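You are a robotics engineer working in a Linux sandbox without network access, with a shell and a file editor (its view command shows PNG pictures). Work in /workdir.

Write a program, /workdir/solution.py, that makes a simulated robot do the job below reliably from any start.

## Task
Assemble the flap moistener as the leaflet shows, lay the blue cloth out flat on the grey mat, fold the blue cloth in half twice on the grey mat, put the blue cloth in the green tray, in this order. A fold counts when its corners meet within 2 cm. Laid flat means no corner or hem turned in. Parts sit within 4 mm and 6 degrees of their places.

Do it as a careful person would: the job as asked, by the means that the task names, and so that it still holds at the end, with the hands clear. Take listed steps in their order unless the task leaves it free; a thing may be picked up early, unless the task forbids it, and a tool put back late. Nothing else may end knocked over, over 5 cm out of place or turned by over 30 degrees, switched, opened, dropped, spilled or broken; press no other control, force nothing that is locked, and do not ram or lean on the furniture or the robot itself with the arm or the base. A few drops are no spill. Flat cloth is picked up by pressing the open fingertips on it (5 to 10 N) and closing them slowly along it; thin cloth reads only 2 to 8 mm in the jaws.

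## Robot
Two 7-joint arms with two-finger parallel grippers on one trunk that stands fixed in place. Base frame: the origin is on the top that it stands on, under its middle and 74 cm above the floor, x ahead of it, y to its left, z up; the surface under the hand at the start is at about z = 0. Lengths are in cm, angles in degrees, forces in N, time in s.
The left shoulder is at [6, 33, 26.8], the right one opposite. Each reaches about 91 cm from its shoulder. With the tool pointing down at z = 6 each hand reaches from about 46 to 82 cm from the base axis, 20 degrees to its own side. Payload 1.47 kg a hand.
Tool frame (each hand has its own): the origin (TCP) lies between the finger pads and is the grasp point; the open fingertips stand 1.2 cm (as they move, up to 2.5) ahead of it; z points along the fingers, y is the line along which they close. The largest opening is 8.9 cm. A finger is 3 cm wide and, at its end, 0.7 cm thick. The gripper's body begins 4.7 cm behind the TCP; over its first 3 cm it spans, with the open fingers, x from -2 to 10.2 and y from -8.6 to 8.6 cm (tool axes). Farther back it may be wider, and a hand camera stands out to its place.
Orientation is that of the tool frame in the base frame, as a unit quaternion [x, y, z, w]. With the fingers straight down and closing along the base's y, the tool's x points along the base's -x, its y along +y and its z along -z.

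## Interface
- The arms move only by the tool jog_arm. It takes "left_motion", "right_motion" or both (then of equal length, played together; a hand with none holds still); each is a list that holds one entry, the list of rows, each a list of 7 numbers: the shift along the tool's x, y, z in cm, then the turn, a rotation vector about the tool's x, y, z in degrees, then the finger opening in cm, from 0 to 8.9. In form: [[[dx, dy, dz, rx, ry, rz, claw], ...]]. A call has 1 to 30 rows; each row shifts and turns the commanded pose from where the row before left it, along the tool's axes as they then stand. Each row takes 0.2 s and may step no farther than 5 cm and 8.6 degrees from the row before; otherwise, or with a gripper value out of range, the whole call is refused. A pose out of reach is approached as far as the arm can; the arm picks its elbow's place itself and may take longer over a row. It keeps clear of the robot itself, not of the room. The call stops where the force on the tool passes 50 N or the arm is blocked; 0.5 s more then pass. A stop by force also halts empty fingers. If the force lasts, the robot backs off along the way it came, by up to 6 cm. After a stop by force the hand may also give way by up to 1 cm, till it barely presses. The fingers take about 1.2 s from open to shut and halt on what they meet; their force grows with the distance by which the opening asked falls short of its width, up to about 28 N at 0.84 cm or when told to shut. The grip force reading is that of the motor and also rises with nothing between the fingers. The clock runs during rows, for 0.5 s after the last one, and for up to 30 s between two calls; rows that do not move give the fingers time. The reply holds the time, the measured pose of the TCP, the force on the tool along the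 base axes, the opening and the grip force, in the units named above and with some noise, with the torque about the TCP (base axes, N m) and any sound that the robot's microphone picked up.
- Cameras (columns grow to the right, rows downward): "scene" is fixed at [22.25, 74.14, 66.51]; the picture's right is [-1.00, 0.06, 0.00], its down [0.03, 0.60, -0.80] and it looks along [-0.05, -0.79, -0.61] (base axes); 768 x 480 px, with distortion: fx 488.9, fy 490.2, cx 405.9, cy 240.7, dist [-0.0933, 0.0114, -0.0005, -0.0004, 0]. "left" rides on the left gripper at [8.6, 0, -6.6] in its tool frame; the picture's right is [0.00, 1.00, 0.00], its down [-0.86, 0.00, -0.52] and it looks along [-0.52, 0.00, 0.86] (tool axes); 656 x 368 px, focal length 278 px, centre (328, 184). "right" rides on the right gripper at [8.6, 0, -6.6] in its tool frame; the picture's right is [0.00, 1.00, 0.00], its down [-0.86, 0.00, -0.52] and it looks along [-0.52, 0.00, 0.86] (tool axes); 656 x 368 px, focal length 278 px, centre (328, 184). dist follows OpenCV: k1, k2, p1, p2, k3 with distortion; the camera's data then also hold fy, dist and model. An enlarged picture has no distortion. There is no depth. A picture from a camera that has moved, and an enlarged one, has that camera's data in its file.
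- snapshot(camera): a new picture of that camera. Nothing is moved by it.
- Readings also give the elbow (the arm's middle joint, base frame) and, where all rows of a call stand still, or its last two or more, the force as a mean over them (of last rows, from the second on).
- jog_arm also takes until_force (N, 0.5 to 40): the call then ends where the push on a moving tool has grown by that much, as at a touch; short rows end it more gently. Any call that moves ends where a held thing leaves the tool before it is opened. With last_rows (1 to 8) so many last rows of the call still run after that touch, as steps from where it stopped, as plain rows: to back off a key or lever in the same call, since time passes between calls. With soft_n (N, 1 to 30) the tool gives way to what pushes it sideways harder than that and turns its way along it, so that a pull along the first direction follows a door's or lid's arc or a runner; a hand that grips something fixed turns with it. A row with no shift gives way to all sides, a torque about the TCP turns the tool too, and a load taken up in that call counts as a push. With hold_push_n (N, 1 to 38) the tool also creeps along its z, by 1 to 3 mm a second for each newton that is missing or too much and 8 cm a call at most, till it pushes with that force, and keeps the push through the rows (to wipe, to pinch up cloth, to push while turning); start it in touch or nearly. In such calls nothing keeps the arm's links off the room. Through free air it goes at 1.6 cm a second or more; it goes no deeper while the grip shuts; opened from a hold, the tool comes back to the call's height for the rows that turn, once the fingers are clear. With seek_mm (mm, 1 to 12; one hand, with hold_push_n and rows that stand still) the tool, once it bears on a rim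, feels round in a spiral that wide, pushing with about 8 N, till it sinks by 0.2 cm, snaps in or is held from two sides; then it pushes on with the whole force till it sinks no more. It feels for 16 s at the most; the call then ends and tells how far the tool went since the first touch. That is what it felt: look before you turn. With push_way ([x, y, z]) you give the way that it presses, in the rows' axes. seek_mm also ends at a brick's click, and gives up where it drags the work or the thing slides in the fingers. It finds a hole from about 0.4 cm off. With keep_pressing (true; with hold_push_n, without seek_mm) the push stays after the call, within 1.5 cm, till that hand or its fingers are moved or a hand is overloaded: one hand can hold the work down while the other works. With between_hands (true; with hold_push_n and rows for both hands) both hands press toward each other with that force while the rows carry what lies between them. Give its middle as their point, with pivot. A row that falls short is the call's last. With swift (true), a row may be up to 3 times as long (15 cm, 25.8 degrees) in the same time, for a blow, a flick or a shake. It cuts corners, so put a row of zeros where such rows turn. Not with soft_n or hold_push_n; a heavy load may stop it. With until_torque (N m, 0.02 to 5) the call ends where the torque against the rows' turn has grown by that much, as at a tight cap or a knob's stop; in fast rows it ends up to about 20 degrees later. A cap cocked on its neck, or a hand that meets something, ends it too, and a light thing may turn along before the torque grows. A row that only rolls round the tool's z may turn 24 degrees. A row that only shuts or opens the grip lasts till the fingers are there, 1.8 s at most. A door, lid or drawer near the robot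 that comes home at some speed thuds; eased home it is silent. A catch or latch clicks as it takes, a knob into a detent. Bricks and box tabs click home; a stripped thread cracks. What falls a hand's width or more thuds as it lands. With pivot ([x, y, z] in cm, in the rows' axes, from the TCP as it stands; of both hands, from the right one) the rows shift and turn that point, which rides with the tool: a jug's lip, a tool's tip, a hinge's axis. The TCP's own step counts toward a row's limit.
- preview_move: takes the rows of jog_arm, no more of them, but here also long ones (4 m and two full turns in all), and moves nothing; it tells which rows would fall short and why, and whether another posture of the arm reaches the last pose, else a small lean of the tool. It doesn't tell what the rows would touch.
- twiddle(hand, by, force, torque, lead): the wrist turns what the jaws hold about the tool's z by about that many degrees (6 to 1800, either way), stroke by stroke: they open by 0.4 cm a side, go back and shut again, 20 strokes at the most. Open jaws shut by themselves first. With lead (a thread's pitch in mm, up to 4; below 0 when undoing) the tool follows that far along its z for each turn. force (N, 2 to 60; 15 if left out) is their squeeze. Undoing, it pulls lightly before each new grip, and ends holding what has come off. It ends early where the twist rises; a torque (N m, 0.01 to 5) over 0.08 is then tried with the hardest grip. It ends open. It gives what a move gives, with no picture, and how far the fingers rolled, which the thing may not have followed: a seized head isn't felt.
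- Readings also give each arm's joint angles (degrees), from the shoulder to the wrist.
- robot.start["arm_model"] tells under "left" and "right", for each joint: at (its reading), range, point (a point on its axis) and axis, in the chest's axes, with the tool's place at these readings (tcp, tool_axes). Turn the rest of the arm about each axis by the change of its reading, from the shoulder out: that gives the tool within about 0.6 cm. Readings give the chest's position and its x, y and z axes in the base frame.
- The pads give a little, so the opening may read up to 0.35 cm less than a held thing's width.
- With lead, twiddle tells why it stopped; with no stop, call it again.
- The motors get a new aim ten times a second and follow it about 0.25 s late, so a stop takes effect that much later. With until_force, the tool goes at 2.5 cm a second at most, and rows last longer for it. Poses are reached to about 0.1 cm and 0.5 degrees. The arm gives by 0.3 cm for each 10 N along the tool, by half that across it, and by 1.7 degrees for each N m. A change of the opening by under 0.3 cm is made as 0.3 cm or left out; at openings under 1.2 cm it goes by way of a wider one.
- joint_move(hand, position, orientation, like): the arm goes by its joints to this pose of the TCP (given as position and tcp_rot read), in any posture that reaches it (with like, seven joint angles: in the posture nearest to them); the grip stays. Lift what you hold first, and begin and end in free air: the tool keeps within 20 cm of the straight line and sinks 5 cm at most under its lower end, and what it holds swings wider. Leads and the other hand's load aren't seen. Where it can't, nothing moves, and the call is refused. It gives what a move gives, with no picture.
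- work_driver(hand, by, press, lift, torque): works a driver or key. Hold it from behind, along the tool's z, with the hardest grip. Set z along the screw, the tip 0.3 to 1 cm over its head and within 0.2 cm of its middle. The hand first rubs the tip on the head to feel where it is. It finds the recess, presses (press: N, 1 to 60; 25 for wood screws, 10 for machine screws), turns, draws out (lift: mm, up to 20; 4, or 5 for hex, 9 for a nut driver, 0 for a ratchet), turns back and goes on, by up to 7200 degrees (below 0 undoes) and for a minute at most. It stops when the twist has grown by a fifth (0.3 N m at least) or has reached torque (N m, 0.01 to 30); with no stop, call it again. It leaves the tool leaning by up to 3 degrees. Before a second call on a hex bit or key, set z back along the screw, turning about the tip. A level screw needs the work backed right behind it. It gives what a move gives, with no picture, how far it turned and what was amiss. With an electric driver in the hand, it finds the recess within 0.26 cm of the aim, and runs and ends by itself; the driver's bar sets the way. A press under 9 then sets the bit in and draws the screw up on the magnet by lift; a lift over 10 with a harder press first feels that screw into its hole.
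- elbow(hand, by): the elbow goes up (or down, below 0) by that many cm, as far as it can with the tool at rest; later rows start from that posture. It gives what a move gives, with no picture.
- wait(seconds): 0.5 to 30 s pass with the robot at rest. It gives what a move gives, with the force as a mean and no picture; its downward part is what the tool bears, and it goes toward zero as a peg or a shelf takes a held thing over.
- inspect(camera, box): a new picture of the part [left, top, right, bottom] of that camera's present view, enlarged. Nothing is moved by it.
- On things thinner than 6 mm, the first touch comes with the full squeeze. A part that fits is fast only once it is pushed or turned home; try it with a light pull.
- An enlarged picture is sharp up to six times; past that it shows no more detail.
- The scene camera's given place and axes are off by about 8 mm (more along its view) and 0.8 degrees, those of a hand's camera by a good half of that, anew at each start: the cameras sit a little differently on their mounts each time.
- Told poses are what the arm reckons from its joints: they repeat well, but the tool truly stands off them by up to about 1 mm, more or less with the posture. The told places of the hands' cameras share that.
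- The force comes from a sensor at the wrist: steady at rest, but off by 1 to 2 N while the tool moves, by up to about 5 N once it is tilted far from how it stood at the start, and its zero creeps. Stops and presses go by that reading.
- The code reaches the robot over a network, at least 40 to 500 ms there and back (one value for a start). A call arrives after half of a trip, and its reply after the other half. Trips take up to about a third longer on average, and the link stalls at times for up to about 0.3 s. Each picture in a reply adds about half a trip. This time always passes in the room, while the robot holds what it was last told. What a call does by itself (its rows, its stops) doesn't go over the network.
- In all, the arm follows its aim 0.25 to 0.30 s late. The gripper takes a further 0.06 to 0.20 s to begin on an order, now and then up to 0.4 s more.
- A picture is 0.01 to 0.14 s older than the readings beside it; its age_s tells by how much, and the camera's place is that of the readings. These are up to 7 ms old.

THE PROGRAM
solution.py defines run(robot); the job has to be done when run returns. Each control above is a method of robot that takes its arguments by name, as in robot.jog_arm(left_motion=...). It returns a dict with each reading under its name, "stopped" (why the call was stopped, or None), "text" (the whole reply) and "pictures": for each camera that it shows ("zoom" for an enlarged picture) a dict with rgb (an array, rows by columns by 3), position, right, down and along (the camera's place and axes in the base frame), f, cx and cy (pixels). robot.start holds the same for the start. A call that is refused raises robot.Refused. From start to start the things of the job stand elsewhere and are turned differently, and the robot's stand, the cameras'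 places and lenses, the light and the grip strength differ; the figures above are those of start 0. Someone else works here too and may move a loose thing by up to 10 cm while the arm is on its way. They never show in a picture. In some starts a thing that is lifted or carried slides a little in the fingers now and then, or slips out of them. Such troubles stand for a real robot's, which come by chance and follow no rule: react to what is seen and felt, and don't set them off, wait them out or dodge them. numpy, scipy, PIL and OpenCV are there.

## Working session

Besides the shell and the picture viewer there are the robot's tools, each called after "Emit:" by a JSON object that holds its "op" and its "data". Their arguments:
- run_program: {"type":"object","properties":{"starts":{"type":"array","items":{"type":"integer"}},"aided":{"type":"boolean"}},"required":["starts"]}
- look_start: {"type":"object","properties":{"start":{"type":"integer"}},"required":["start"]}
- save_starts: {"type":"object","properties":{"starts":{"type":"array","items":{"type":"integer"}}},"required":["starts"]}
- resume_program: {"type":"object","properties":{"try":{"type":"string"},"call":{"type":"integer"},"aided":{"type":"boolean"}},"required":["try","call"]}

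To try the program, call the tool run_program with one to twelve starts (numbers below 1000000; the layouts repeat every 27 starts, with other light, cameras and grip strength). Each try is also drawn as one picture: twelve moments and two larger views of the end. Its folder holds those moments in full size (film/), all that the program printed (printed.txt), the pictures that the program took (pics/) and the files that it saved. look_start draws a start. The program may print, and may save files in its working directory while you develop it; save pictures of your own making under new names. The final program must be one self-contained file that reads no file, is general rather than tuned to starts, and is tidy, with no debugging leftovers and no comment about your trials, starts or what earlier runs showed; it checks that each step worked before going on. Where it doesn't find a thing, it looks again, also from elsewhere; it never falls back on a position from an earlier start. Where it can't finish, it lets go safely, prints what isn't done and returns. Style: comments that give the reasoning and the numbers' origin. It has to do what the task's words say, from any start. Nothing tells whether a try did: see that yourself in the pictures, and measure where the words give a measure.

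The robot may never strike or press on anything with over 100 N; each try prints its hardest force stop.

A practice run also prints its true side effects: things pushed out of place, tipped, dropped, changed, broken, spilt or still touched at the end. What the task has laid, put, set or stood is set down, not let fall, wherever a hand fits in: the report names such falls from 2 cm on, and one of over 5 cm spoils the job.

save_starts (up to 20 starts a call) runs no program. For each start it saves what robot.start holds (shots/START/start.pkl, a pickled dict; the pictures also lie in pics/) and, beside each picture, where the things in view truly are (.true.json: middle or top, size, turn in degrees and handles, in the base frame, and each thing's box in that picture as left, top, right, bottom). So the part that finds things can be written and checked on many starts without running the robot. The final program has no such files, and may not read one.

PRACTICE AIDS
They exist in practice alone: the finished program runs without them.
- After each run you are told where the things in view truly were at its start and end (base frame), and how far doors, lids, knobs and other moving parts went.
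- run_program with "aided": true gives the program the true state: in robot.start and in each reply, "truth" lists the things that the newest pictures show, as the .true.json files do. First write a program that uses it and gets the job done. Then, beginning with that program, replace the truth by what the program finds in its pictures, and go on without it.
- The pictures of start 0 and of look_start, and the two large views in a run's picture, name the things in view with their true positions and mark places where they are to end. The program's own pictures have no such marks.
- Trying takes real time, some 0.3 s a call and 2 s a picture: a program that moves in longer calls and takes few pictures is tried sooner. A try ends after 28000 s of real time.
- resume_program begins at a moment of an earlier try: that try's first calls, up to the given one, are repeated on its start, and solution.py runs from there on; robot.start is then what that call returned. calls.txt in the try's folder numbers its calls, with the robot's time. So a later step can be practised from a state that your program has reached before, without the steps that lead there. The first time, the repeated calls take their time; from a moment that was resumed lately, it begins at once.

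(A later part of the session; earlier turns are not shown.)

```bash
cd /workdir; cat src/c_robot.py src/g_pair.py
```

```text
class Rig:
    """Both arms, with what is known of the things round them."""

    def __init__(self, robot):
        self.robot = robot
        self.arms = {name: Arm(name, robot.start) for name in HANDS}
        self.obstacles = {}

    def other(self, arm):
        return self.arms["left" if arm.name == "right" else "right"]

    # ---- clearance ----

    def clearance(self, arm, q, opening, skip=(), other=None, load=None):
        """The least gap of the arm in posture q to the room, the mast, itself and `other`.

        `other` holds the other arm's spheres and `load` those of a held thing, in tool axes.
        Gaps to the robot count 1 cm less, as its own guard keeps about that margin.
        """
        if q is None:
            return -99.0
        links, body, fingers = arm.spheres(q, opening)
        hand = np.vstack([body, fingers])
        if load is not None or arm.halts:
            p, r = arm.chain(q)[:2]
        if load is not None:
            hand = np.vstack([hand, np.c_[load[:, :3] @ r.T + p, load[:, 3]]])
        moving = np.vstack([links[arm.link_of >= 2], hand])
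        least = min(gap(moving, MAST), gap(hand, links[arm.link_of <= 3]),
                    gap(links[arm.link_of == 6], links[arm.link_of <= 2]) + 1.0) - 1.0
        if other is not None:
            least = min(least, gap(moving, other) - 1.0)
        least = min(least, float((body[:, 2] - body[:, 3]).min()) + 1.0)
        if any(dist(p, halt_p) < 5 and np.trace(r.T @ halt_r) > 2.7 for halt_p, halt_r in arm.halts):
            least = min(least, 0.0)
        for name, thing in self.obstacles.items():
            if name not in skip:
                least = min(least, float((thing.distance(moving[:, :3]) - moving[:, 3]).min()))
        return least

    def bulk(self, arm, q=None, opening=None):
        """All of an arm's spheres, as it stands or in posture q, for the other arm to keep off.

        The guard stops an arm about 1.4 cm sooner before the other's base and shoulder.
        """
        links, body, fingers = arm.spheres(arm.q if q is None else q,
                                           arm.claw if opening is None else opening)
        links[arm.link_of <= 2, 3] += 1.4
        return np.vstack([links, body, fingers])

    def trunk(self, arm):
        """The part of bulk() that stays where it is in any posture."""
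        return arm.shape[arm.link_of <= 1] + (0, 0, 0, 1.4)

    def best_posture(self, arm, p, r, opening, skip=(), other=None, enough=2.5):
        """(clearance, posture) for a pose; the elbow swings aside only where that gains room."""
        best = (-99.0, None)
        for swing in (0, 30, -30, 55, -55):
            q = arm.posture(p, r, swing)
            room = self.clearance(arm, q, opening, skip, other)
            room = min(room, enough) - abs(swing) / 40 if swing else room
            if room > best[0]:
                best = (room, q)
            if best[0] >= enough - abs(swing) / 40 or (q is None and dist(p[:2], arm.base) > 30):
                break
        return best

    # ---- calls ----

    def take(self, reply):
        for arm in self.arms.values():
            arm.read(reply)
        return reply

    def jog(self, paths, **options):
        """Lead one or both hands through {arm: [(position, axes, opening), ...]}.

        Returns why the robot stopped, or None; raises Trouble where an arm fell short.
        """
        count = max(len(path) for path in paths.values())
        for first in range(0, count, 30):
            motions = {}
            for arm, path in paths.items():
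                rows = []
                for index in range(first, min(first + 30, count)):
                    p, r, claw = path[min(index, len(path) - 1)]
                    rows.append([*(arm.aim_r.T @ (p - arm.aim_p)).tolist(),
                                 *rotvec(arm.aim_r.T @ r).tolist(), float(claw)])
                    arm.aim_p, arm.aim_r, arm.claw = p, r, claw
                motions[arm.name + "_motion"] = [rows]
            reply = self.take(self.robot.jog_arm(**motions, **options))
            short = "out of reach" in reply["text"]
            astray = [arm for arm in paths if dist(arm.aim_p, arm.p) > 0.7]
            for arm in paths:
                if short or arm in astray or reply["stopped"] or "hold_push_n" in options:
                    arm.aim_p, arm.aim_r = arm.p, arm.r
            if reply["stopped"]:
                return reply["stopped"]
            if short and astray:
                astray[0].halts.append((astray[0].p, astray[0].r))
                raise Trouble(f"the {astray[0].name} arm cannot reach its aim")
        return None

    @staticmethod
    def line(start, end, step=4.0, count=None):
        """Poses along the straight way between two (position, axes, opening)."""
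        (p0, r0, c0), (p1, r1, c1) = start, end
        swing = rotvec(r0.T @ r1)
        count = count or int(max(1, np.ceil(dist(p0, p1) / step),
                                 np.ceil(np.linalg.norm(swing) / 8.0)))
        return [(p0 + (np.asarray(p1) - p0) * s, r0 @ from_rotvec(swing * s), c0 + (c1 - c0) * s)
                for s in np.arange(1, count + 1) / count]

    def move(self, arm, p=None, r=None, claw=None, step=4.0, **options):
        """Go straight to a pose; what is left out stays as it is."""
        claw = arm.claw if claw is None else claw
        end = (arm.aim_p if p is None else np.asarray(p, float),
               arm.aim_r if r is None else r, claw)
        return self.jog({arm: self.line((arm.aim_p, arm.aim_r, claw), end, step)}, **options)

    def move_both(self, stations, step=3.0, **options):
        """Lead hands in step through stations, each {arm: (position, axes, opening)}."""
        now = {arm: (arm.aim_p, arm.aim_r, arm.claw) for arm in stations[0]}
        paths = {arm: [] for arm in now}
        for station in stations:
            count = max(len(self.line(now[arm], station[arm], step)) for arm in now)
            for arm in now:
                paths[arm] += self.line(now[arm], station[arm], count=count)
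            now = station
        return self.jog(paths, **options)

    def settle(self, arm, p, r, within=0.03):
        """Trim the pose until the joints report it: a plain move may end 1 mm and 0.5 deg off."""
        for _ in range(3):
            if dist(arm.p, p) < within and np.linalg.norm(rotvec(arm.r.T @ r)) < 0.3:
                break
            arm.aim_p, arm.aim_r = arm.p, arm.r
            self.move(arm, p, r)

    def repose(self, arm, q):
        """Bring the arm into posture q by its joints."""
        p, r = arm.chain(q)[:2]
        try:
            self.take(self.robot.joint_move(
                hand=arm.name, position=p.tolist(), like=q.tolist(),
                orientation=Rotation.from_matrix(r).as_quat().tolist()))
        except self.robot.Refused as refusal:
            raise Trouble(f"the {arm.name} arm cannot change its posture: {refusal}") from None
        arm.aim_p, arm.aim_r = (p, r) if dist(p, arm.p) < 0.5 else (arm.p, arm.r)

    # ---- ways through the room ----

    def sweep(self, arm, q0, q1):
        """Postures from q0 to q1, so close together that each is one row from the last."""
        count = 1
        while True:
            qs = np.linspace(q0, q1, count + 1)
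            poses = [arm.chain(q)[:2] for q in qs]
            worst = max(max(dist(a[0], b[0]) / 4.2, np.linalg.norm(rotvec(a[1].T @ b[1])) / 7.8)
                        for a, b in zip(poses, poses[1:]))
            if worst <= 1:
                return list(qs[1:])
            count = max(count + 1, int(count * worst))

    def climb(self, arm, q, height, drift):
        """Postures that take the tool up to this height, or None.

        Close to the robot it also drifts forward, out from under the shoulders.
        """
        p, r = arm.chain(q)[:2]
        top, qs = at(p[:2] + (drift * (p[0] < 22), 0), max(height, p[2])), [q]
        if dist(p, top) > 0.2:
            for point in np.linspace(p, top, int(np.ceil(dist(p, top) / 4)) + 1)[1:]:
                qs.append(arm.follow(point, r, qs[-1]))
                if qs[-1] is None:
                    return None
        return qs

    def route(self, arm, goal, opening, other, skip=(), load=None):
        """Postures of the lowest safe way, up, across by the joints and down; or None."""
        def room(q):
            return self.clearance(arm, q, opening, skip, other, load)

        start = arm.follow(arm.aim_p, arm.aim_r, arm.q)
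        start = arm.q if start is None else start
        # Close to its ends the way may be as tight as they are.
        at_start, at_goal = min(room(start) - 0.5, 2.0), min(room(goal) - 0.5, 2.0)
        low = min(arm.p[2], arm.chain(goal)[0][2])
        best, heights = (-1.2, None), [h for h in (7, 9, 11, 14, 18, 24, 31, 38, 45) if h > low + 1]
        for drift, height in itertools.product((0, 12), [low] + heights):
            rise, fall = (self.climb(arm, q, height, drift) for q in (start, goal))
            if rise is None or fall is None:
                continue
            upright = min(min(map(room, rise)) - at_start, min(map(room, fall)) - at_goal)
            for across in self.crossings(arm, rise[-1], fall[-1]):
                if min(arm.chain(q)[0][2] for q in across) < min(height - 1.0, 14):
                    continue
                spare = min(upright, min(map(room, across)) - max(min(at_start, at_goal), 1.0))
                if spare > best[0]:
                    best = (spare, rise[1:] + across + fall[-2::-1])
                if spare >= 0:
                    return best[1]
        return best[1]

    def crossings(self, arm, q0, q1):
        """Ways between two postures: direct, then bowed outward round the mast or the base."""
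        middle = (q0 + q1) / 2
        p, r = arm.chain(middle)[:2]
        p[2] = max(p[2], min(arm.chain(q)[0][2] for q in (q0, q1)))
        out = at(unit(p[:2] - arm.base), 0)
        for shift in (0 * out, 6 * out, -6 * out, 12 * out, np.array([12.0, 0, 0])):
            via = arm.follow(p + shift, r, middle)
            if via is not None:
                yield self.sweep(arm, q0, via) + self.sweep(arm, via, q1)

    def fixed_bulk(self, arm):
        """The spheres of an arm that others must go round: an idle arm makes way but its base."""
        return self.bulk(arm) if arm.busy else self.trunk(arm)

    def make_way(self, arm, spheres, always=False):
        """Swing an idle arm aside, unless it is well clear of these spheres already."""
        def aside(q, enough):
            """The shoulder cannot get far, but its bulge can be turned away."""
            _, shoulder, rest = np.split(self.bulk(arm, q), np.searchsorted(arm.link_of, (2, 3)))
            return min(gap(rest, spheres), enough) + 5 * min(gap(shoulder[1:], spheres) - 3.0, 0)

        if arm.busy or (aside(arm.q, 8) == 8 and not always):
            return
        other, parks = self.bulk(self.other(arm)), []
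        for bearing, radius in itertools.product(range(-135, 136, 15), (30, 40)):
            pose = at(arm.base + radius * way(bearing), 36), hand_down(bearing)
            q = arm.posture(*pose)
            if self.clearance(arm, q, FULL_OPEN, (), self.trunk(self.other(arm))) > 3:
                parks.append((aside(q, 12) - np.abs(q - arm.q)[:4].max() / 30, q, pose))
        for _, q, pose in sorted(parks, key=lambda park: -park[0])[:8]:
            postures = self.route(arm, q, arm.opening, other)
            if postures is not None:
                return self.drive(arm, postures, (*pose, arm.claw))
        raise Trouble(f"the {arm.name} arm cannot make way")

    def regroup(self):
        """After trouble: lift both hands and park them well apart, to begin afresh from there."""
        for arm in self.arms.values():
            arm.busy = False
            self.withdraw(arm)
        waiting = sorted(self.arms.values(), key=lambda arm: -dist(arm.p[:2], arm.base))
        for arm in waiting * 2:
            with contextlib.suppress(Trouble):
                if arm in waiting:
                    self.make_way(arm, self.bulk(self.other(arm)), always=True)
                    waiting.remove(arm)

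    def travel(self, arm, p, r, claw=None, skip=(), load=None, also_clear=None):
        """Take the hand to a pose anywhere, round the known obstacles and the other arm."""
        claw = arm.claw if claw is None else claw
        p, widest, other = np.asarray(p, float), max(claw, arm.opening), self.other(arm)
        goal = self.best_posture(arm, p, r, claw, skip, self.fixed_bulk(other))[1]
        postures = None if goal is None else self.route(
            arm, goal, widest, self.fixed_bulk(other), skip, load)
        if postures is not None and not other.busy:
            swept = [self.bulk(arm, q, widest) for q in postures[::-2]]
            self.make_way(other, np.vstack(swept + ([] if also_clear is None else [also_clear])))
            postures = self.route(arm, goal, widest, self.bulk(other), skip, load)
        if postures is None:
            raise Trouble(f"the {arm.name} arm has no free way to {np.round(p)}")
        self.drive(arm, postures, (p, r, claw))

    def drive(self, arm, postures, end):
        path = [(*arm.chain(q)[:2], end[2]) for q in postures[:-1]] + [end]
        path = [pose for a, b in zip([(arm.aim_p, arm.aim_r, end[2])] + path, path)
                for pose in self.line(a, b, 4.8)]
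        stopped = self.jog({arm: path})
        if stopped:
            raise Trouble(stopped)
        # The robot picks the elbow's place itself; bring it back where it has wandered.
        if abs(arm.q[2] - postures[-1][2]) > 22 and arm.p[2] > 12 and not arm.busy:
            with contextlib.suppress(Trouble):
                self.repose(arm, postures[-1])

    def withdraw(self, arm, height=12.0):
        """Take a hand up and out of a tight place, by short steps toward more room."""
        other = self.bulk(self.other(arm))
        steps = [3 * UP] + [at(way(angle) * 3, rise) for rise in (3, 0) for angle in range(0, 360, 45)]

        def room(p):
            return min(self.clearance(arm, arm.follow(p, arm.r, arm.q), arm.claw, (), other), 2.0)

        for _ in range(10):
            if arm.p[2] > height and room(arm.p) > 1:
                return
            step = max(steps, key=lambda step: room(arm.p + step) + step[2] / 5)
            try:
                self.move(arm, arm.p + step, arm.r, until_force=8)
            except Trouble:
                steps = [other_step for other_step in steps if other_step is not step]

    # ---- looking ----

    def look(self, arm, points=None):
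        """A view from this hand's camera; enlarged to these points, if any are given."""
        if points is None:
            picture = self.robot.snapshot(camera=arm.name)["pictures"][arm.name]
        else:
            box = arm.frame_round(points)
            picture = self.robot.inspect(camera=arm.name, box=box)["pictures"]["zoom"]
        own, other = arm.spheres(arm.q, arm.opening)[0][arm.link_of <= 4], self.other(arm)
        view = View(picture, arm, np.vstack([MAST, own, *other.spheres(other.q, other.opening)]))
        if "leaflet" in self.obstacles:
            hide_leaflet(view, self.obstacles["leaflet"])
        return view

    def look_down(self, points, distance, enlarge=False, not_from=None):
        """Take an idle hand to where its camera shows these points well, and return its view."""
        middle, options = np.mean(points, axis=0), []
        for arm in [arm for arm in self.arms.values() if not arm.busy]:
            other = self.fixed_bulk(self.other(arm))
            for side, tilt in itertools.product(range(0, 360, 30), (0, 12, 24)):
                # The fingers fill the foot of the picture, so the points go 7 degrees higher up.
                r = hand_down(side, CAMERA_LEAN - 7 - tilt)
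                eye = middle - distance * (r @ turn((0, 1, 0), 7 - CAMERA_LEAN))[:, 2]
                p = eye - r @ CAMERA_AT
                q = arm.posture(p, r)
                room = self.clearance(arm, q, FULL_OPEN, (), other)
                if room < 1.5 or (not_from is not None and dist(eye, not_from) < distance / 4):
                    continue
                sight = np.vstack([beads(eye + (x - eye) * 0.3, x + UP * 2, 1.5) for x in points])
                robot = np.vstack([MAST, other, self.bulk(arm, q)[:np.sum(arm.link_of <= 4)]])
                score = (min(room, 3) + min(gap(sight, robot), 0) - tilt / 20
                         - np.abs(q - arm.q).max() / 80 - max(abs(q[6]) - 110, 0) / 30)
                options.append((score, arm, p, r, sight))
        for _, arm, p, r, sight in sorted(options, key=lambda option: -option[0])[:4]:
            try:
                self.travel(arm, p, r, FULL_OPEN, also_clear=sight)
                return self.look(arm, points if enlarge else None)
            except Trouble:
                continue
        raise Trouble(f"no hand gets a view of {np.round(middle)}")


# ---------------------------------------------------------------------------------------------
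# Fitting the arms to ways of the fingertips
# ---------------------------------------------------------------------------------------------

LEANS = [np.zeros(2)] + [size * way(angle) for size in (14, 28) for angle in range(0, 360, 45)]
LEAST_ROOM = 0.3         # no pose with less clearance is used
NO_WAY = (-99.0, None)


def tip_pose(tip, side, opening, lean=(0.0, 0.0)):
    """(position, axes, opening) with the fingertips at `tip` and the wrist leaning by `lean`.

    The height is that of their lowest edge: a pad is 3 cm wide and 0.7 cm thick.
    """
    r = from_rotvec([-lean[1], lean[0], 0.0]) @ hand_down(side)
    rise = 1.5 * abs(r[2, 0]) + (opening / 2 + 0.7) * abs(r[2, 1])
    return np.asarray(tip, float) + UP * rise - r[:, 2] * tip_lead(opening), r, opening


class Spot:
    """Where a hand's fingertips are to be, with the heading of its camera and its opening."""

    def __init__(self, xy, z, side, opening=0.0, lean=(0.0, 0.0), stiff=False):
        self.tip, self.side, self.opening, self.lean = at(xy, z), side, opening, np.array(lean)
        self.key, self.stiff = tuple(np.round(np.r_[self.tip, side % 360, opening, lean], 1)), stiff

    def leans(self):
        """The further leans that it allows. On the top, both fingertips have to touch, so there
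        the hand may only rock along the pads."""
        if self.stiff:
            return LEANS[:1]
        return LEANS if self.tip[2] > 0 else [rock * way(self.side) for rock in (0, 10, -10, 20, -20)]

    def cost(self, lean):
        """Leaning does most harm where the cloth is taken up or laid down."""
        return np.linalg.norm(lean) / np.interp(self.tip[2], (0, 2.5, 8), (15, 20, 50))

    def pose(self, lean):
        """A pad that leans touches the top with its edge, so that edge goes to the place."""
        shift = at(unit(lean), 0) * -0.8 * (self.tip[2] <= 0)
        return tip_pose(self.tip + shift, self.side, self.opening, self.lean + lean)


class Planner:
    """Fits one or two arms to a row of stations {arm: Spot}, leaning the hands only if need be."""

    def __init__(self, rig):
        self.rig, self.known = rig, {}

    def option(self, arm, spot, lean):
        """(clearance, pose, posture, spheres) of one arm, were the other out of its way."""
        key = (arm.name, spot.key, *np.round(lean))
            rig, pose = self.rig, spot.pose(lean)
            q = arm.posture(pose[0], pose[1])
            room = rig.clearance(arm, q, spot.opening, (), rig.trunk(rig.other(arm)))
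            self.known[key] = (room, pose, q, None if q is None else rig.bulk(arm, q, spot.opening))

    def fit(self, arm, spot, floor, other=None):
        """(score, pose, posture, spheres) of the least leaning option that has room."""
        best = (-99.0, None, None, None)
        for lean in spot.leans():
            if max(best[0], floor) >= 2.0 - spot.cost(lean):
                break
            room, pose, q, bulk = self.option(arm, spot, lean)
            if room > LEAST_ROOM and other is not None:
                room = min(room, gap(bulk, other) - 1.0)
            if room > LEAST_ROOM:
                score = min(room, 2.0) - spot.cost(lean) - max(abs(q[6]) - 125, 0) / 30
                best = max(best, (score, pose, q, bulk), key=lambda fit: fit[0])
        return best

    def plan(self, stations, floor=-1.0):
        """(score, poses): the least clearance, less a little for leaning; NO_WAY under `floor`."""
        least, poses, before = 2.0, [], {}
        for station in stations:
            fits = {arm: self.fit(arm, spot, floor) for arm, spot in station.items()}
            if min(fit[0] for fit in fits.values()) < floor:
                return NO_WAY
            if len(fits) == 2 and gap(*(fit[3] for fit in fits.values())) < 3:
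                for arm in list(fits) * 2:
                    others = fits[self.rig.other(arm)][3]
                    fits[arm] = max(self.fit(arm, station[arm], floor, others),
                                    (-98.0, *fits[arm][1:]), key=lambda fit: fit[0])
            least = min(least, *(fit[0] for fit in fits.values()))
            # The wrist cannot roll through its stop between two stations.
            if least < floor or any(abs(fits[arm][2][6] - before[arm][2][6]) > 130 for arm in before):
                return NO_WAY
            before = fits
            poses.append({arm: fit[1] for arm, fit in fits.items()})
        return least, poses

    def passable(self, poses):
        """Whether the arms keep clear on the straight ways between these stations too."""
        rig = self.rig
        for start, end in zip(poses, poses[1:]):
            count = max(len(rig.line(start[arm], end[arm])) for arm in start) // 2 + 1
            ways = {arm: rig.line(start[arm], end[arm], count=count)[:-1] for arm in start}
            for index in range(count - 1):
                qs = {arm: arm.posture(*ways[arm][index][:2]) for arm in start}
                if any(q is None for q in qs.values()):
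                    return False
                for arm, q in qs.items():
                    other = rig.other(arm)
                    spheres = rig.bulk(other, qs[other], 0) if other in qs else rig.trunk(other)
                    if rig.clearance(arm, q, ways[arm][index][2], (), spheres) < 0:
                        return False
        return True

    def one_hand(self, ways, floor=-1.5):
        """(arm, poses, index) for the best of these (cost, spots) with either hand, or None."""
        best = (floor, None)
        for index, (cost, spots) in enumerate(ways):
            for arm in self.rig.arms.values():
                score, poses = self.plan([{arm: spot} for spot in spots], best[0] + cost)
                if poses is not None and score - cost > best[0] and self.passable(poses):
                    best = (score - cost, (arm, poses, index))
        return best[1]

    def approach(self, poses):
        """Bring the hands to the first of these stations, and an idle arm out of their way."""
        rig, hovers = self.rig, poses[0]
        for arm in hovers if len(hovers) == 1 else ():
            rig.make_way(rig.other(arm), np.vstack(
                [rig.bulk(arm, arm.posture(*pose[arm][:2])) for pose in poses]))
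        for order in itertools.permutations(hovers):
            try:
                for arm in order:
                    rig.travel(arm, *hovers[arm])
                    arm.busy = True
                return
            except Trouble as trouble:
                last = trouble
                for arm in hovers:
                    arm.busy = False
        raise last
```

```bash
cd /workdir; cat dev/exp27.py; echo ------; cat dev/exp28.py; echo ------; cat dev/exp29.py; echo -----; cat dev/clothlog.py dev/full.py dev/tail.py
```

```text
def to_tray(job, outline, V):
    quad, best = outline.quad(), (-3, None); middle = quad.mean(axis=0); a, b = job.ways; tray = job.rig.obstacles['tray']
    out = {'K': a + b, 'O': -a - b, 'C2': -b, 'C1': -a}[V['hold']]; n = 2 if V['hold'][0] == 'C' else 1
    corner = quad[np.argsort(-quad @ out)[:n]].mean(axis=0); half = dist(middle, corner)
    grip = Grip(corner + a * V.get('o', 0), unit(middle - corner), V['p'], V['layers']); hang = 2 * half - V['p'][1]; run = V.get('run', 1)
    for arm, toward, side in itertools.product(job.arms, range(45 * (n == 1), 360, 90), grip.sides):
        onward = way(heading(tray.axes[:, 0]) + toward); swing = wrap(heading(onward) - heading(-grip.inward))
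        end = tray.centre[:2] + onward * (half - V['p'][1] + V.get('on', 0)) + way(heading(a) + swing) * V.get('o', 0)
        take = [*grip.spots(side), Spot(grip.xy + grip.inward * 1, 5, side), Spot(grip.xy + grip.inward * hang * 0.6, hang + 4, side)]
        lay = [Spot(end - onward * back, z, side + swing, 0, onward * V.get('t', 0) * t) for back, z, t in ((hang + run, hang + 6, 0), (hang + run - 0.5, hang + 1.5, 0), (0.55 * hang + run / 2, 0.7 * hang, 0.4), (2, 5, 0.9), (0, V['z'], 1))]
        if V.get('brush'):
            rim = 10.7 + (end - tray.centre[:2]) @ onward
            lay = [Spot(end - onward * back, z, side + swing) for back, z in ((rim + 5, hang + 7), (rim + 4, hang + V['brush']), (rim - 3, hang + V['brush'] - 1), (0.5 * hang, 0.6 * hang), (2, 4), (0, V['z']))]
        plans = [job.planner.plan([{arm: spot} for spot in spots], best[0]) for spots in (take, lay)]
        score = min(plans[0][0], plans[1][0]) - abs(swing) / 400
        if score > best[0]: best = (score, plans[0][1], plans[1][1], arm, onward, swing)
    if best[1] is None: raise Trouble('no plan 3')
    _, take, lay, arm, onward, swing = best; log('score', best[0], arm.name, swing)
    job.pinch({arm: grip}, take, outline); job.lead(take[2:3], 2.0); peek(job, 'lift', arm); job.lead(take[3:], 2.0); peek(job, 'hang', arm, 9)
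    load = np.array([(x, 0, z, 2.0) for x in (-6, 0, 6) for z in (hang / 2, hang + 1)])
    job.rig.travel(arm, *lay[0][arm], load=load); job.lead(lay[1:], 1.5); job.release([arm]); job.centre = tray.centre[:2]
    job.ways = turned(job.ways, swing); job.carried = True
SC = {}; PEEKS = []
def peek(job, tag, arm, below=1):
    robot = job.rig.robot; job.rig.look(arm); keep(cv2.imdecode(SPY[0].pics[-1]['pic']['png'], 1)[..., ::-1], tag); return rel(job, tag)
    if not SC: SC.update(robot._r.snapshot(camera='scene')['pictures']['scene'])
    d = at(arm.tips(), max(arm.tips()[2] - below, 1.5)) - SC['position']; u = SC['cx'] + SC['f'] * (d @ SC['right']) / (d @ SC['along']); v = SC['cy'] + SC['f'] * (d @ SC['down']) / (d @ SC['along'])
    r = robot.inspect(camera='scene', box=[int(u - 80), int(v - 60), int(u + 80), int(v + 60)]); keep(r['pictures']['zoom']['rgb'], tag); tc(tag)
def keep(im, tag):
    im = cv2.resize((255 * (im[..., ::-1] / 255.) ** 0.6).astype(np.uint8), (320, 240), interpolation=cv2.INTER_AREA); cv2.putText(im, tag, (4, 18), 0, 0.6, (0, 255, 255), 2)
    PEEKS.append(im); n = 3; rows = [np.hstack((PEEKS + [im * 0] * n)[i:i + n]) for i in range(0, len(PEEKS), n)]; cv2.imwrite('peek.png', np.vstack(rows))
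def rel(job, tag):
    k = K()
    if not ORDER: ORDER.extend(np.argsort(k[:, 2]))
    k = k[ORDER]; X = np.linalg.norm(k[:, None, :2] - k[None, :, :2], axis=2); d = k[:, :2] - k[:, :2].mean(axis=0)
    log('  ##', tag, 'xy %.1f' % X.max(), 'a', (d @ job.ways[0]).round(1), 'b', (d @ job.ways[1]).round(1), 'z', k[:, 2])
ORDER = []
def seen(job, tag):
    outline = job.look(22, 0.7 + 0.4 * job.carried); quad = outline.quad()
    job.ways = [max(normals_of(quad), key=lambda normal: normal @ old) for old in job.ways]
    rel(job, tag)
    if job.carried: keep(cv2.imdecode(SPY[0].pics[-1]['pic']['png'], 1)[..., ::-1], tag)
    return outline
def drag(job, outline, V):
    quad = outline.quad(); middle = quad.mean(axis=0); a, b = job.ways; tray = job.rig.obstacles['tray']; arm = job.arms[1]
    edge = quad[np.argsort(quad @ b)[:2]].mean(axis=0); grip = Grip(edge, unit(middle - edge), V['p'], 1); h0 = heading(-grip.inward)
    marks = np.array([grip.xy, grip.xy - grip.inward * 8, (44, 12), (44, -10), (45, -30), (47, -44), (38, -45.1), tray.centre[:2] + (-4.6, 0)])
    from scipy.interpolate import BSpline
    sp = BSpline(np.r_[0, 0, 0, np.linspace(0, 1, len(marks) - 2), 1, 1, 1], marks, 3); ts = np.linspace(0, 1, 30); pts = sp(ts); hs = np.degrees(np.unwrap([np.arctan2(*d[::-1]) for d in sp(ts, 1)]))
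    best = (-9, None)
    for side in grip.sides:
        spots = [*grip.spots(side)] + [Spot(p, 3.2 if k < 29 else 1.0, side + h - hs[0]) for k, (p, h) in enumerate(zip(pts, hs))]
        job.rig.obstacles.pop('tray', None); best = max(best, job.planner.plan([{arm: s} for s in spots], -3), key=lambda b: b[0])
    poses = best[1]; log(best[0]); job.pinch({arm: grip}, poses, outline); job.lead(poses[2:18], 2.0); peek(job, 'mid', arm); job.lead(poses[18:], 2.0); job.release([arm]); job.centre = tray.centre[:2]
    job.ways = turned(job.ways, hs[-1] - hs[0]); job.carried = True
def run(robot):
    job = start_job(robot); log(V); job.ways = {13: [way(180), way(-90)], 19: [way(133), way(-140)]}[STATE['start']]
    outline = seen(job, 'before')
    for k in range(V.get('n', 1)):
        (drag if V.get('drag') else to_tray)(job, outline, V); outline = seen(job, 'tray')
        if job.misfit(outline) > 3: break
------
def tug(job, tip, inward, travel, narrow=3.5, push=5, lean=0.0, inner=0.0):
    """outer fingertip's middle on `tip`; `inner` = how far the inner finger moves inward"""
    wide = narrow + travel + inner; a = tip + inward * (narrow / 2 + 0.35); b = a - inward * (travel - inner) / 2
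    found = job.planner.one_hand([(0, [Spot(xy, z, side, opening, (0, 0), z == 0) for xy, z, opening in ((a, 7, narrow), (a, 0, narrow), (b, 0, wide), (b, 7, wide))]) for side in (heading(inward) + 90, heading(inward) - 90)])
    if found is None: return log('no tug')
    arm, poses, _ = found; job.planner.approach(poses)
    p, r = poses[1][arm][0], turn(at(left_of(inward), 0), lean) @ poses[1][arm][1]
    job.rig.move(arm, p + 2.5 * UP, r); job.touch(arm, p); start = arm.aim_p
    job.rig.jog({arm: [(start + at(b - a, 0) * s + r[:, 2] * (tip_lead(narrow) - tip_lead(narrow + (wide - narrow) * s)), r, narrow + (wide - narrow) * s) for s in (0, 0, *np.linspace(0, 1, int(2 * (wide - narrow)) + 2), 1, 1)]}, hold_push_n=push)
    job.release([arm], poses[-1])
def state(job, tag):
    o = job.look(34, 0.2); q = o.quad(); k = K(); out = {}
    for i in range(4):
        c = q[np.linalg.norm(q - k[i, :2], axis=1).argmin()]; inward = unit(q.mean(axis=0) - c); near = o.loop[np.linalg.norm(o.loop - c, axis=1) < 6]
        out[i] = (c, inward, -o.depth(c), (k[i, :2] - c) @ inward, k[i, 2], near[np.linalg.norm(near - c, axis=1).argmin()])
    log('  ##', tag, *['| %d cut %.1f s %.1f z %.1f' % (i, *v[2:5]) for i, v in out.items()], '| open', SPY[0].T['blue cloth']['lies_open'], q.mean(axis=0).round(1))
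    return o, out
def damage(job, o, c, inward, pinch):
    grip = Grip(c, inward, pinch)
    found = job.planner.one_hand([(0, [*grip.spots(side), Spot(grip.xy + inward * 3, 7, side), Spot(grip.xy + inward * 1.5, 4, side), Spot(grip.xy, 0.6, side), Spot(grip.xy, 7, side)]) for side in grip.sides])
    if found is None: return log('no damage')
    arm, poses, _ = found; job.pinch({arm: grip}, poses, o); job.lead(poses[2:5], 2.0); job.release([arm], poses[-1])
PEEKS = []
def side_view(job, c, inward, tag):
    best = None
    for arm in job.arms:
        for sense, down in itertools.product((90, -90), (25, 35)):
            ahead = way(heading(inward) + sense); look = at(ahead * np.cos(np.radians(down)), -np.sin(np.radians(down)))
            r = hand_down(heading(-ahead), 0); r = turn(at(left_of(ahead), 0), -(90 - down - CAMERA_LEAN)) @ r
            eye = at(c + inward * 1.5, 0.5) - look * 28; p = eye - r @ CAMERA_AT
            room = job.rig.best_posture(arm, p, r, FULL_OPEN, (), job.rig.trunk(job.rig.other(arm)))[0] - down / 20
            if best is None or room > best[0]: best = (room, arm, p, r)
    _, arm, p, r = best
    try:
        job.rig.travel(arm, p, r, FULL_OPEN); v = job.rig.look(arm, Box(c + inward * 2, 0, 7, 7, 2).corners()); im = v.rgb
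    except Exception as e: return log('no side view', e)
    im = cv2.resize((255 * (im[..., ::-1] / 255.) ** 0.6).astype(np.uint8), (400, 260), interpolation=cv2.INTER_AREA); cv2.putText(im, tag, (4, 18), 0, 0.6, (0, 255, 255), 2)
    PEEKS.append(im); n = 3; rows = [np.hstack((PEEKS + [im * 0] * n)[i:i + n]) for i in range(0, len(PEEKS), n)]; cv2.imwrite('peek.png', np.vstack(rows))
def run(robot):
    job = start_job(robot); log(V); o, st = state(job, 'begin')
    for op, i, *args in V['ops']:
        c, inward, cut, s, z, tip = st[i]
        if op == 'side': side_view(job, c, inward, '%d s%.1f z%.1f' % (i, s, z)); continue
        if op == 'tug': tug(job, tip + inward * args[0], inward, cut + args[1], *args[2:])
        if op == 'pull': tug(job, c + inward * (args[0] - 6.2), inward, -args[1], 5.5, 4, 3, args[1])
        if op == 'stroke': job.stroke(c, inward, max(2 * cut + 3.2, 6.5))
        if op == 'damage': damage(job, o, c, inward, args[0])
        o, st = state(job, '%s %d %s' % (op, i, args))
------
class Ridge(Grip):
    def __init__(self, middle, across, opening):
        super().__init__(middle, across, (opening, opening / 2))
    def closing(self, p, r, opening):
        return [(p + r[:, 2] * (tip_lead(opening) - tip_lead(gap)), r, gap) for gap in (opening, *np.linspace(opening, 0, int(3 * opening)), 0)]
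def halve(job, outline, V):
    quad = outline.quad(); middle = quad.mean(axis=0); best = (-9, None)
    for k in range(4):
        ends = [(quad[k] + quad[k - 1]) / 2, (quad[k - 2] + quad[k - 3]) / 2]; along = unit(ends[0] - ends[1]); across = heading(along)
        if abs(wrap(across - V['across'])) > 45: continue
        marks = [ends[0] - along * V['inset'], ends[1] + along * V['inset']]; span = dist(*marks)
        grips = {arm: Ridge(m + left_of(along) * V.get('err', 0), left_of(along), V['open']) for arm, m in zip(job.arms, marks)}
        for cameras in itertools.product((0, 180), repeat=2):
            down = [dict(zip(job.arms, s)) for s in zip(*(g.spots(across + c) for g, c in zip(grips.values(), cameras)))]
            bed, toward = np.array(V['bed'][:2]), way(V['bed'][2]); hang = 13.0; end = bed + toward * (7.1 - 1.0); ac = min((V['bed'][2] + 90, V['bed'][2] - 90), key=lambda a: abs(wrap(a - across))); ac = across + wrap(ac - across)
            st = down + [job.abreast(middle, across, span - 0.3, z, cameras) for z in (8, hang + 5)]
            st += [job.abreast(end - toward * back, ac, span - 0.3, z, cameras) for back, z in ((hang + V['run'], hang + 5), (hang + V['run'] - 0.5, hang + 1.5), (0.55 * hang + V['run'] / 2, 0.7 * hang), (2, 5), (0, 1.0))]
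            score, poses = job.planner.plan(st, best[0])
            if poses is not None and score > best[0] and job.planner.passable(poses): best = (score, poses, grips, toward, bed)
    _, poses, grips, toward, bed = best; log('halve score', best[0])
    job.pinch(grips, poses, outline); job.lead(poses[2:4], 2.0); peek(job, 'hang', job.arms[0]); job.lead(poses[4:], 2.0); job.release(job.arms, poses[-3]); job.centre = bed; job.begin([-toward])
def look(job, tag):
    n = len(job.ways); o = job.look((34, 29.9, 22)[n], (0.2, 0.4, 0.7)[n]); q = o.quad(); job.ways = [max(normals_of(q), key=lambda normal: normal @ old) for old in job.ways]
    if n: report(tag + ' misfit %.1f' % job.misfit(o), n); keep(cv2.imdecode(SPY[0].pics[-1]['pic']['png'], 1)[..., ::-1], tag)
    return o
def run(robot):
    job = start_job(robot); log(V)
    if V.get('cure', 1):
        o, st = state(job, 'begin'); c, inward, cut, s, z, tip = st[1]; tug(job, c + inward * (3.6 - 6.2), inward, -2.5, 5.5, 4, 3, 2.5); tug(job, tip + inward * 0.2, inward, cut + 0.5); state(job, 'cured')
    halve(job, look(job, 'flat'), V); o = look(job, 'half')
    if V.get('more'):
        score, *plan = job.plan_next(o.quad(), job.ways, -3); log('fold2', score); job.fold(o, *plan); o = look(job, 'quarter')
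        to_tray(job, o, dict(hold='C2', p=(3.5, 2.5), layers=1, z=1.0, o=-0.3, run=3)); look(job, 'tray')
-----
def tc(tag):
    s = SPY[0]; t = s.T.get('blue cloth')
    if t: log(s.n, tag, 'truth', t['own_corners'], t['lies_open'], t['top_z'])
def _look(s, a, r):
    tc('look'); q = r.quad()
    pickle.dump(dict(n=SPY[0].n, loop=r.loop, corners=[(c.xy, c.angle) for c in r.corners], truth=SPY[0].T.get('blue cloth')), OUTS); OUTS.flush()
    return 'area %.2f long %.0f sides %s cut %s over %.1f hems %s' % (r.area / CLOTH_SIDE ** 2, dist(*[c.xy for c in r.ends()]), sides_of(q), np.array([-r.depth(c) for c in q]), s.overhang(q), [round(h[0], 2) for h in r.hems()[:3]])
OUTS = open('outs.pkl', 'wb')
_wrap(ClothHands, 'look', _look)
_wrap(ClothHands, 'pinched', lambda s, a, r: '%s +%.1f %s o %.2f f %s' % (a[0].name, a[1], a[0].tips(), a[0].opening, a[0].force))
_wrap(ClothHands, 'still_there', lambda s, a, r: None if min(x[1] for x in s.agreement) > 0.85 else '%s %s' % (r, np.array(s.agreement).ravel()))
_wrap(Spreader, 'stretch', lambda s, a, r: '%.1f %s %s' % (r, s.arms[0].force, s.arms[1].force))
_wrap(Spreader, 'spread', lambda s, a, r: '%s %s %s' % (a[3], a[4], r))
_wrap(Spreader, 'trail', lambda s, a, r: '')
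_lay = Spreader.laying
_rel = ClothHands.release
def _release(s, *a):
    log(SPY[0].n, 'release', *['%s %s %d %.2f' % (x.name[0], x.tips(), side_of(x.r), x.opening) for x in a[0]]); _rel(s, *a)
ClothHands.release = _release
def cloth_job(robot):
    robot = Spy(robot); rig = Rig(robot)
    mat, views = survey(rig)
    pickle.dump({h: rig.arms[h].mount for h in HANDS}, open('mounts.pkl', 'wb'))
    tray = find_tray(rig, views)
    job = Assembly(rig, mat, views)
    b = patch(views, navy, 0.9, 3.3, 70)
    pickle.dump((mat, rig.obstacles.keys().__repr__()), open('mat.pkl', 'wb'))
    pickle.dump({n: (type(o).__name__, o.__dict__) for n, o in rig.obstacles.items()}, open('room.pkl', 'wb'))
    return rig, Folder(rig, mat, b.centre), tray
_wrap(ClothHands, 'left_behind', lambda s, a, r: '%s %.2f' % (a[0].name, r))
def Kc(): return np.array(SPY[0].T['blue cloth']['own_corners'])
def report(tag, folds):
    if 'blue cloth' not in SPY[0].T: return
    k = Kc(); D = np.linalg.norm(k[:, None] - k[None], axis=2); X = np.linalg.norm(k[:, None, :2] - k[None, :, :2], axis=2)
    if folds == 2: log('  ##', tag, 'D %.1f xy %.1f' % (D.max(), X.max()))
    elif folds == 1:
        ps = min((((0, 1), (2, 3)), ((0, 3), (1, 2))), key=lambda ps: D[ps[0]] + D[ps[1]]); log('  ##', tag, 'D', *['%.1f (xy %.1f)' % (D[p], X[p]) for p in ps])
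_l2 = ClothHands.look
def _look2(s, *a):
    r = _l2(s, *a)
    if getattr(s, 'ways', None): report('folds %d carried %d ways %s misfit %.1f' % (len(s.ways), s.carried, [round(heading(w)) for w in s.ways], s.misfit(r)), len(s.ways))
    return r
ClothHands.look = _look2
_wrap(Folder, 'fold', lambda s, a, r: 'toward %.0f lean %s' % (heading(a[3]), [np.round(np.degrees(a[1][7][x][1][:2, 2] @ np.array([a[3], left_of(a[3])]).T * -1)) for x in s.arms]))
_wrap(Folder, 'carry', lambda s, a, r: '')
_wrap(Folder, 'bring', lambda s, a, r: '%s -> %s' % (a[0].centre, s.centre))
_wrap(ClothHands, 'stroke', lambda s, a, r: '%s %.1f %s' % (a[0], a[2], r))
_wrap(Folder, 'plan_next', lambda s, a, r: None if a[2] != -1.5 or sys._getframe(2).f_code.co_name != 'step' else '%.2f' % r[0])
import sys
_survey = survey
def survey(rig):
    mat, views = _survey(rig); RIG.append((rig, mat))
    pickle.dump({h: rig.arms[h].mount for h in HANDS}, open('mounts.pkl', 'wb'))
    return mat, views
RIG = []
_pa = Folder.put_away
def _put_away(s):
    pickle.dump((s.mat, ''), open('mat.pkl', 'wb'))
    pickle.dump({n: (type(o).__name__, o.__dict__) for n, o in s.rig.obstacles.items()}, open('room.pkl', 'wb'))
    log(SPY[0].n, 'CLOTH BEGINS', SPY[0].last['time_s']); _pa(s)
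Folder.put_away = _put_away
_run = run
def run(robot):
    _run(Spy(robot))
run = guarded(run)
```

```bash
cd /workdir; cat src/a_head.py src/f_cloth_see.py
```

```text
"""Assemble the flap moistener, lay the blue cloth flat, fold it twice and put it in the tray.

Lengths are in cm, angles in degrees and forces in N, all in the robot's base frame.
"""
import contextlib
import functools
import itertools
import math

import cv2
import numpy as np
from scipy import ndimage, optimize
from scipy.spatial.distance import cdist
from scipy.spatial.transform import Rotation

UP = np.array([0.0, 0.0, 1.0])
HANDS = ("left", "right")


class Trouble(Exception):
    """A step did not go as planned; the caller looks again and tries anew, or gives up."""


# ---------------------------------------------------------------------------------------------
# Small geometry
# ---------------------------------------------------------------------------------------------

def unit(v):
    v = np.asarray(v, float)
    return v / max(np.linalg.norm(v), 1e-9)


def dist(a, b):
    return float(np.linalg.norm(np.asarray(a, float) - np.asarray(b, float)))


def wrap(angle, period=360.0):
    return (angle + period / 2) % period - period / 2


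def heading(v):
    return float(np.degrees(np.arctan2(v[1], v[0])))


def way(angle):
    """The level unit vector with this heading."""
    return np.array([np.cos(np.radians(angle)), np.sin(np.radians(angle))])


def at(xy, z):
    return np.array([xy[0], xy[1], z], float)


def turn(axis, angle):
    """The matrix of a turn about a unit axis."""
    x, y, z = map(float, axis)
    s, c = math.sin(math.radians(angle)), math.cos(math.radians(angle))
    d = 1 - c
    return np.array([[d * x * x + c, d * x * y - s * z, d * x * z + s * y],
                     [d * x * y + s * z, d * y * y + c, d * y * z - s * x],
                     [d * x * z - s * y, d * y * z + s * x, d * z * z + c]])


def rotvec(matrix):
    return Rotation.from_matrix(matrix).as_rotvec(degrees=True)


def from_rotvec(vector):
    return turn(unit(vector), np.linalg.norm(vector))


def hand_down(side, pitch=0.0, roll=0.0):
    """Tool axes with the fingers down and the hand's camera standing out toward heading `side`.

    A positive pitch swings the fingertips toward the camera's side, a positive roll swings
    them toward the tool's -y.
    """
    flip = np.diag([1.0, -1.0, -1.0])
    return turn(UP, side) @ flip @ turn((0, 1, 0), pitch) @ turn((1, 0, 0), roll)


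def side_of(r):
    """The heading toward which the camera of a hand with these axes stands out."""
    return heading(r[:2, 0] + np.array([-r[1, 1], r[0, 1]]))


class Box:
    """An upright box that the arms keep away from."""

    def __init__(self, xy, yaw, length, width, top, bottom=0.0):
        self.centre = at(xy, (top + bottom) / 2)
        self.axes = turn(UP, yaw)
        self.half = np.array([length, width, top - bottom]) / 2

    def distance(self, points):
        d = np.abs((points - self.centre) @ self.axes) - self.half
        return np.linalg.norm(np.maximum(d, 0), axis=1) + np.minimum(d.max(axis=1), 0)

    def corners(self):
        signs = np.array(list(itertools.product((-1, 1), repeat=3)))
        return self.centre + (signs * self.half) @ self.axes.T


class Wall:
    """The half space beyond an upright plane."""

    def __init__(self, xy, normal):
        self.xy, self.normal = np.asarray(xy, float), unit(normal)

    def distance(self, points):
        return (self.xy - points[:, :2]) @ self.normal


class Tray(Box):
    """A box of which only the rim stands in the way."""

    def inside(self, points):
        """How far these points lie within its rim, seen from above."""
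        local = (points[:, :2] - self.centre[:2]) @ self.axes[:2, :2]
        return (self.half[:2] - np.abs(local)).min(axis=1)

    def distance(self, points):
        return np.maximum(super().distance(points), self.inside(points))


class Board(Box):
    """A box whose front (its own -y side) leans back from the foot: the leaflet on its stand."""

    LEAN = 29.6      # measured on the leaflet's print

    def distance(self, points):
        local = (points - self.centre) @ self.axes + self.half
        front = local[:, 2] * np.sin(np.radians(self.LEAN)) - local[:, 1] * np.cos(
            np.radians(self.LEAN))
        return np.maximum(super().distance(points), front)


# ---------------------------------------------------------------------------------------------
# Seeing the cloth
# ---------------------------------------------------------------------------------------------

CLOTH_SIDE = 28.4        # the cloth is square; measured on it lying flat
OUTLINE_STEP = 0.2       # spacing of the points of an outline
CLOTH_BLUE = 0.8         # navy() reads about 1.4 on the cloth and under 0.3 on the mat and the top


def resample(loop, step):
    loop = np.vstack([loop, loop[:1]])
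    along = np.r_[0, np.cumsum(np.linalg.norm(np.diff(loop, axis=0), axis=1))]
    marks = np.arange(0, along[-1] - step / 2, step)
    return np.c_[np.interp(marks, along, loop[:, 0]), np.interp(marks, along, loop[:, 1])]


def area_of(loop):
    x, y = np.asarray(loop).T
    return float(x @ np.roll(y, -1) - y @ np.roll(x, -1)) / 2


def left_of(v):
    return np.stack([-v[..., 1], v[..., 0]], axis=-1)


def line_through(points):
    """(point, unit direction) of the line along these points, from the first toward the last."""
    vx, vy, x, y = cv2.fitLine(np.float32(points), cv2.DIST_L1, 0, 0.001, 0.001).ravel()
    along = np.array([vx, vy], float)
    return np.array([x, y], float), along * np.sign(along @ (points[-1] - points[0]))


def meeting(first, second):
    """Where two lines (point, direction) cross."""
    s = np.linalg.lstsq(np.c_[first[1], -second[1]], second[0] - first[0], rcond=None)[0]
    return first[0] + s[0] * first[1]


def bulge(points):
    """How far a run of points strays from the straight line between its ends."""
    return float(np.abs((points - points[0]) @ left_of(unit(points[-1] - points[0]))).max())


def depth_in(loop, xy):
    """How far a point lies inside a loop (below 0: outside)."""
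    return cv2.pointPolygonTest(np.float32(loop), (float(xy[0]), float(xy[1])), True)


class Corner:
    """A corner of an outline; `legs` are the lengths of straight outline ahead and behind.

    Where its tip is curled, `xy` is where its sides would meet and `cut` is how much is missing.
    """

    def __init__(self, loop, index):
        runs = [loop[(index + sense * np.arange(len(loop) // 2)) % len(loop)] for sense in (1, -1)]
        lines, self.xy = [line_through(run[3:17]) for run in runs], loop[index]
        for first, last, near in ((3, 17, 0.6), (22, 50, 4.5)):
            sides = [line_through(run[first:last]) for run in runs]
            if (max(bulge(run[first:last]) for run in runs) < 0.35
                    and dist(meeting(*sides), loop[index]) < near
                    and (first < 10 or (abs(sides[0][1] @ sides[1][1]) < 0.35
                                        and depth_in(loop, meeting(*sides)) < 0.3))):
                lines, self.xy = sides, meeting(*sides)
        self.index, self.ways = index, [line[1] for line in lines]
        self.cut = max(-depth_in(loop, self.xy), 0.0)
        self.inward = unit(self.ways[0] + self.ways[1])
        self.angle = float(np.degrees(np.arccos(np.clip(self.ways[0] @ self.ways[1], -1, 1))))
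        self.legs = [OUTLINE_STEP * next((n for n in range(5, len(run), 3) if bulge(run[:n]) > 0.6),
                                         len(run)) for run in runs]

    def oddness(self):
        """0 for a right angle, as one of the cloth's own corners makes; 1 when 40 degrees off."""
        return max(abs(self.angle - 90) - 8, 0) / 32


class Outline:
    """The cloth's outline on the top, anticlockwise."""

    def __init__(self, loop):
        self.loop = resample(loop if area_of(loop) > 0 else loop[::-1], OUTLINE_STEP)
        self.area, self.centre = area_of(self.loop), self.loop.mean(axis=0)
        ahead, behind = (np.roll(self.loop, k, axis=0) - self.loop for k in (-10, 10))
        angles = np.degrees(np.arctan2((left_of(ahead) * behind).sum(1), (ahead * behind).sum(1)))
        angles %= 360
        sharpest = ndimage.minimum_filter1d(angles, 17, mode="wrap")
        self.corners = []
        for index in np.flatnonzero((angles == sharpest) & (angles < 145)):
            corner = Corner(self.loop, index)
            if all(dist(corner.xy, other.xy) > 1 for other in self.corners):
                self.corners.append(corner)

    def run(self, first, last):
        """The points from one index on to another."""
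        count = len(self.loop)
        return self.loop[(first + np.arange((last - first) % count + 1)) % count]

    def depth(self, xy):
        return depth_in(self.loop, xy)

    def hems(self):
        """(doubt, corner, corner) for each stretch of the outline that may be a whole hem."""
        found = []
        for first, last in itertools.permutations(self.corners, 2):
            run = np.vstack([first.xy, self.run(first.index, last.index)[22:-22], last.xy])
            length = np.linalg.norm(np.diff(run, axis=0), axis=1).sum()
            if len(run) > 2 and 19 < dist(first.xy, last.xy) < CLOTH_SIDE + 2 and length < CLOTH_SIDE + 6:
                found.append((max(abs(length - CLOTH_SIDE) - 0.6, 0) / 4 + bulge(run) / 6
                              + (first.oddness() + last.oddness()) / 2
                              + (first.cut + last.cut) / 10, first, last))
        return sorted(found, key=lambda hem: hem[0])

    def ends(self):
        """The two points that lie farthest apart, as corners."""
        spans = np.linalg.norm(self.loop[:, None] - self.loop[None], axis=2)
        return [Corner(self.loop, index) for index in np.unravel_index(spans.argmax(), spans.shape)]

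    def quad(self):
        """The four corners in which the lines along its four sides meet, anticlockwise."""
        box = cv2.boxPoints(cv2.minAreaRect(np.float32(self.loop)))
        box = box if area_of(box) > 0 else box[::-1]
        ends = [int(np.argmin(np.linalg.norm(self.loop - corner, axis=1))) for corner in box]
        runs = [self.run(a, b) for a, b in zip(ends, np.roll(ends, -1))]
        if min(map(len, runs)) < 20:
            return np.array(box, float)
        lines = [line_through(run[len(run) // 10:-len(run) // 10]) for run in runs]
        return np.array([meeting(lines[k - 1], lines[k]) for k in range(4)])


def sides_of(quad):
    return np.linalg.norm(np.roll(quad, -1, axis=0) - quad, axis=1)


def trace_cloth(views, centre, reach, level):
    """(outline, whether all of it shows) of the largest blue patch round a point, or (None, False).

    Each place is taken from the first of the views that shows it.
    """
    chart = Chart(centre, reach, reach / 300)
    blue = chart.lay(views[0], navy(views[0]), level)
    for view in views[1:]:
        blue = np.where(np.isnan(blue), chart.lay(view, navy(view), level), blue)
    mask = cv2.morphologyEx(np.uint8(np.nan_to_num(blue) > CLOTH_BLUE), cv2.MORPH_OPEN,
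                            np.ones((3, 3), np.uint8))
    contours = cv2.findContours(mask, cv2.RETR_EXTERNAL, cv2.CHAIN_APPROX_NONE)[0]
    contour = max(contours, key=cv2.contourArea, default=None)
    if contour is None or cv2.contourArea(contour) * chart.step ** 2 < 60:
        return None, False
    columns, rows = contour[:, 0].T
    unseen = ndimage.binary_dilation(np.isnan(blue), iterations=3, border_value=1)
    loop = ndimage.gaussian_filter1d(chart.xy[rows, columns], 1.5, axis=0, mode="wrap")
    return Outline(loop), not unseen[rows, columns].any()
```

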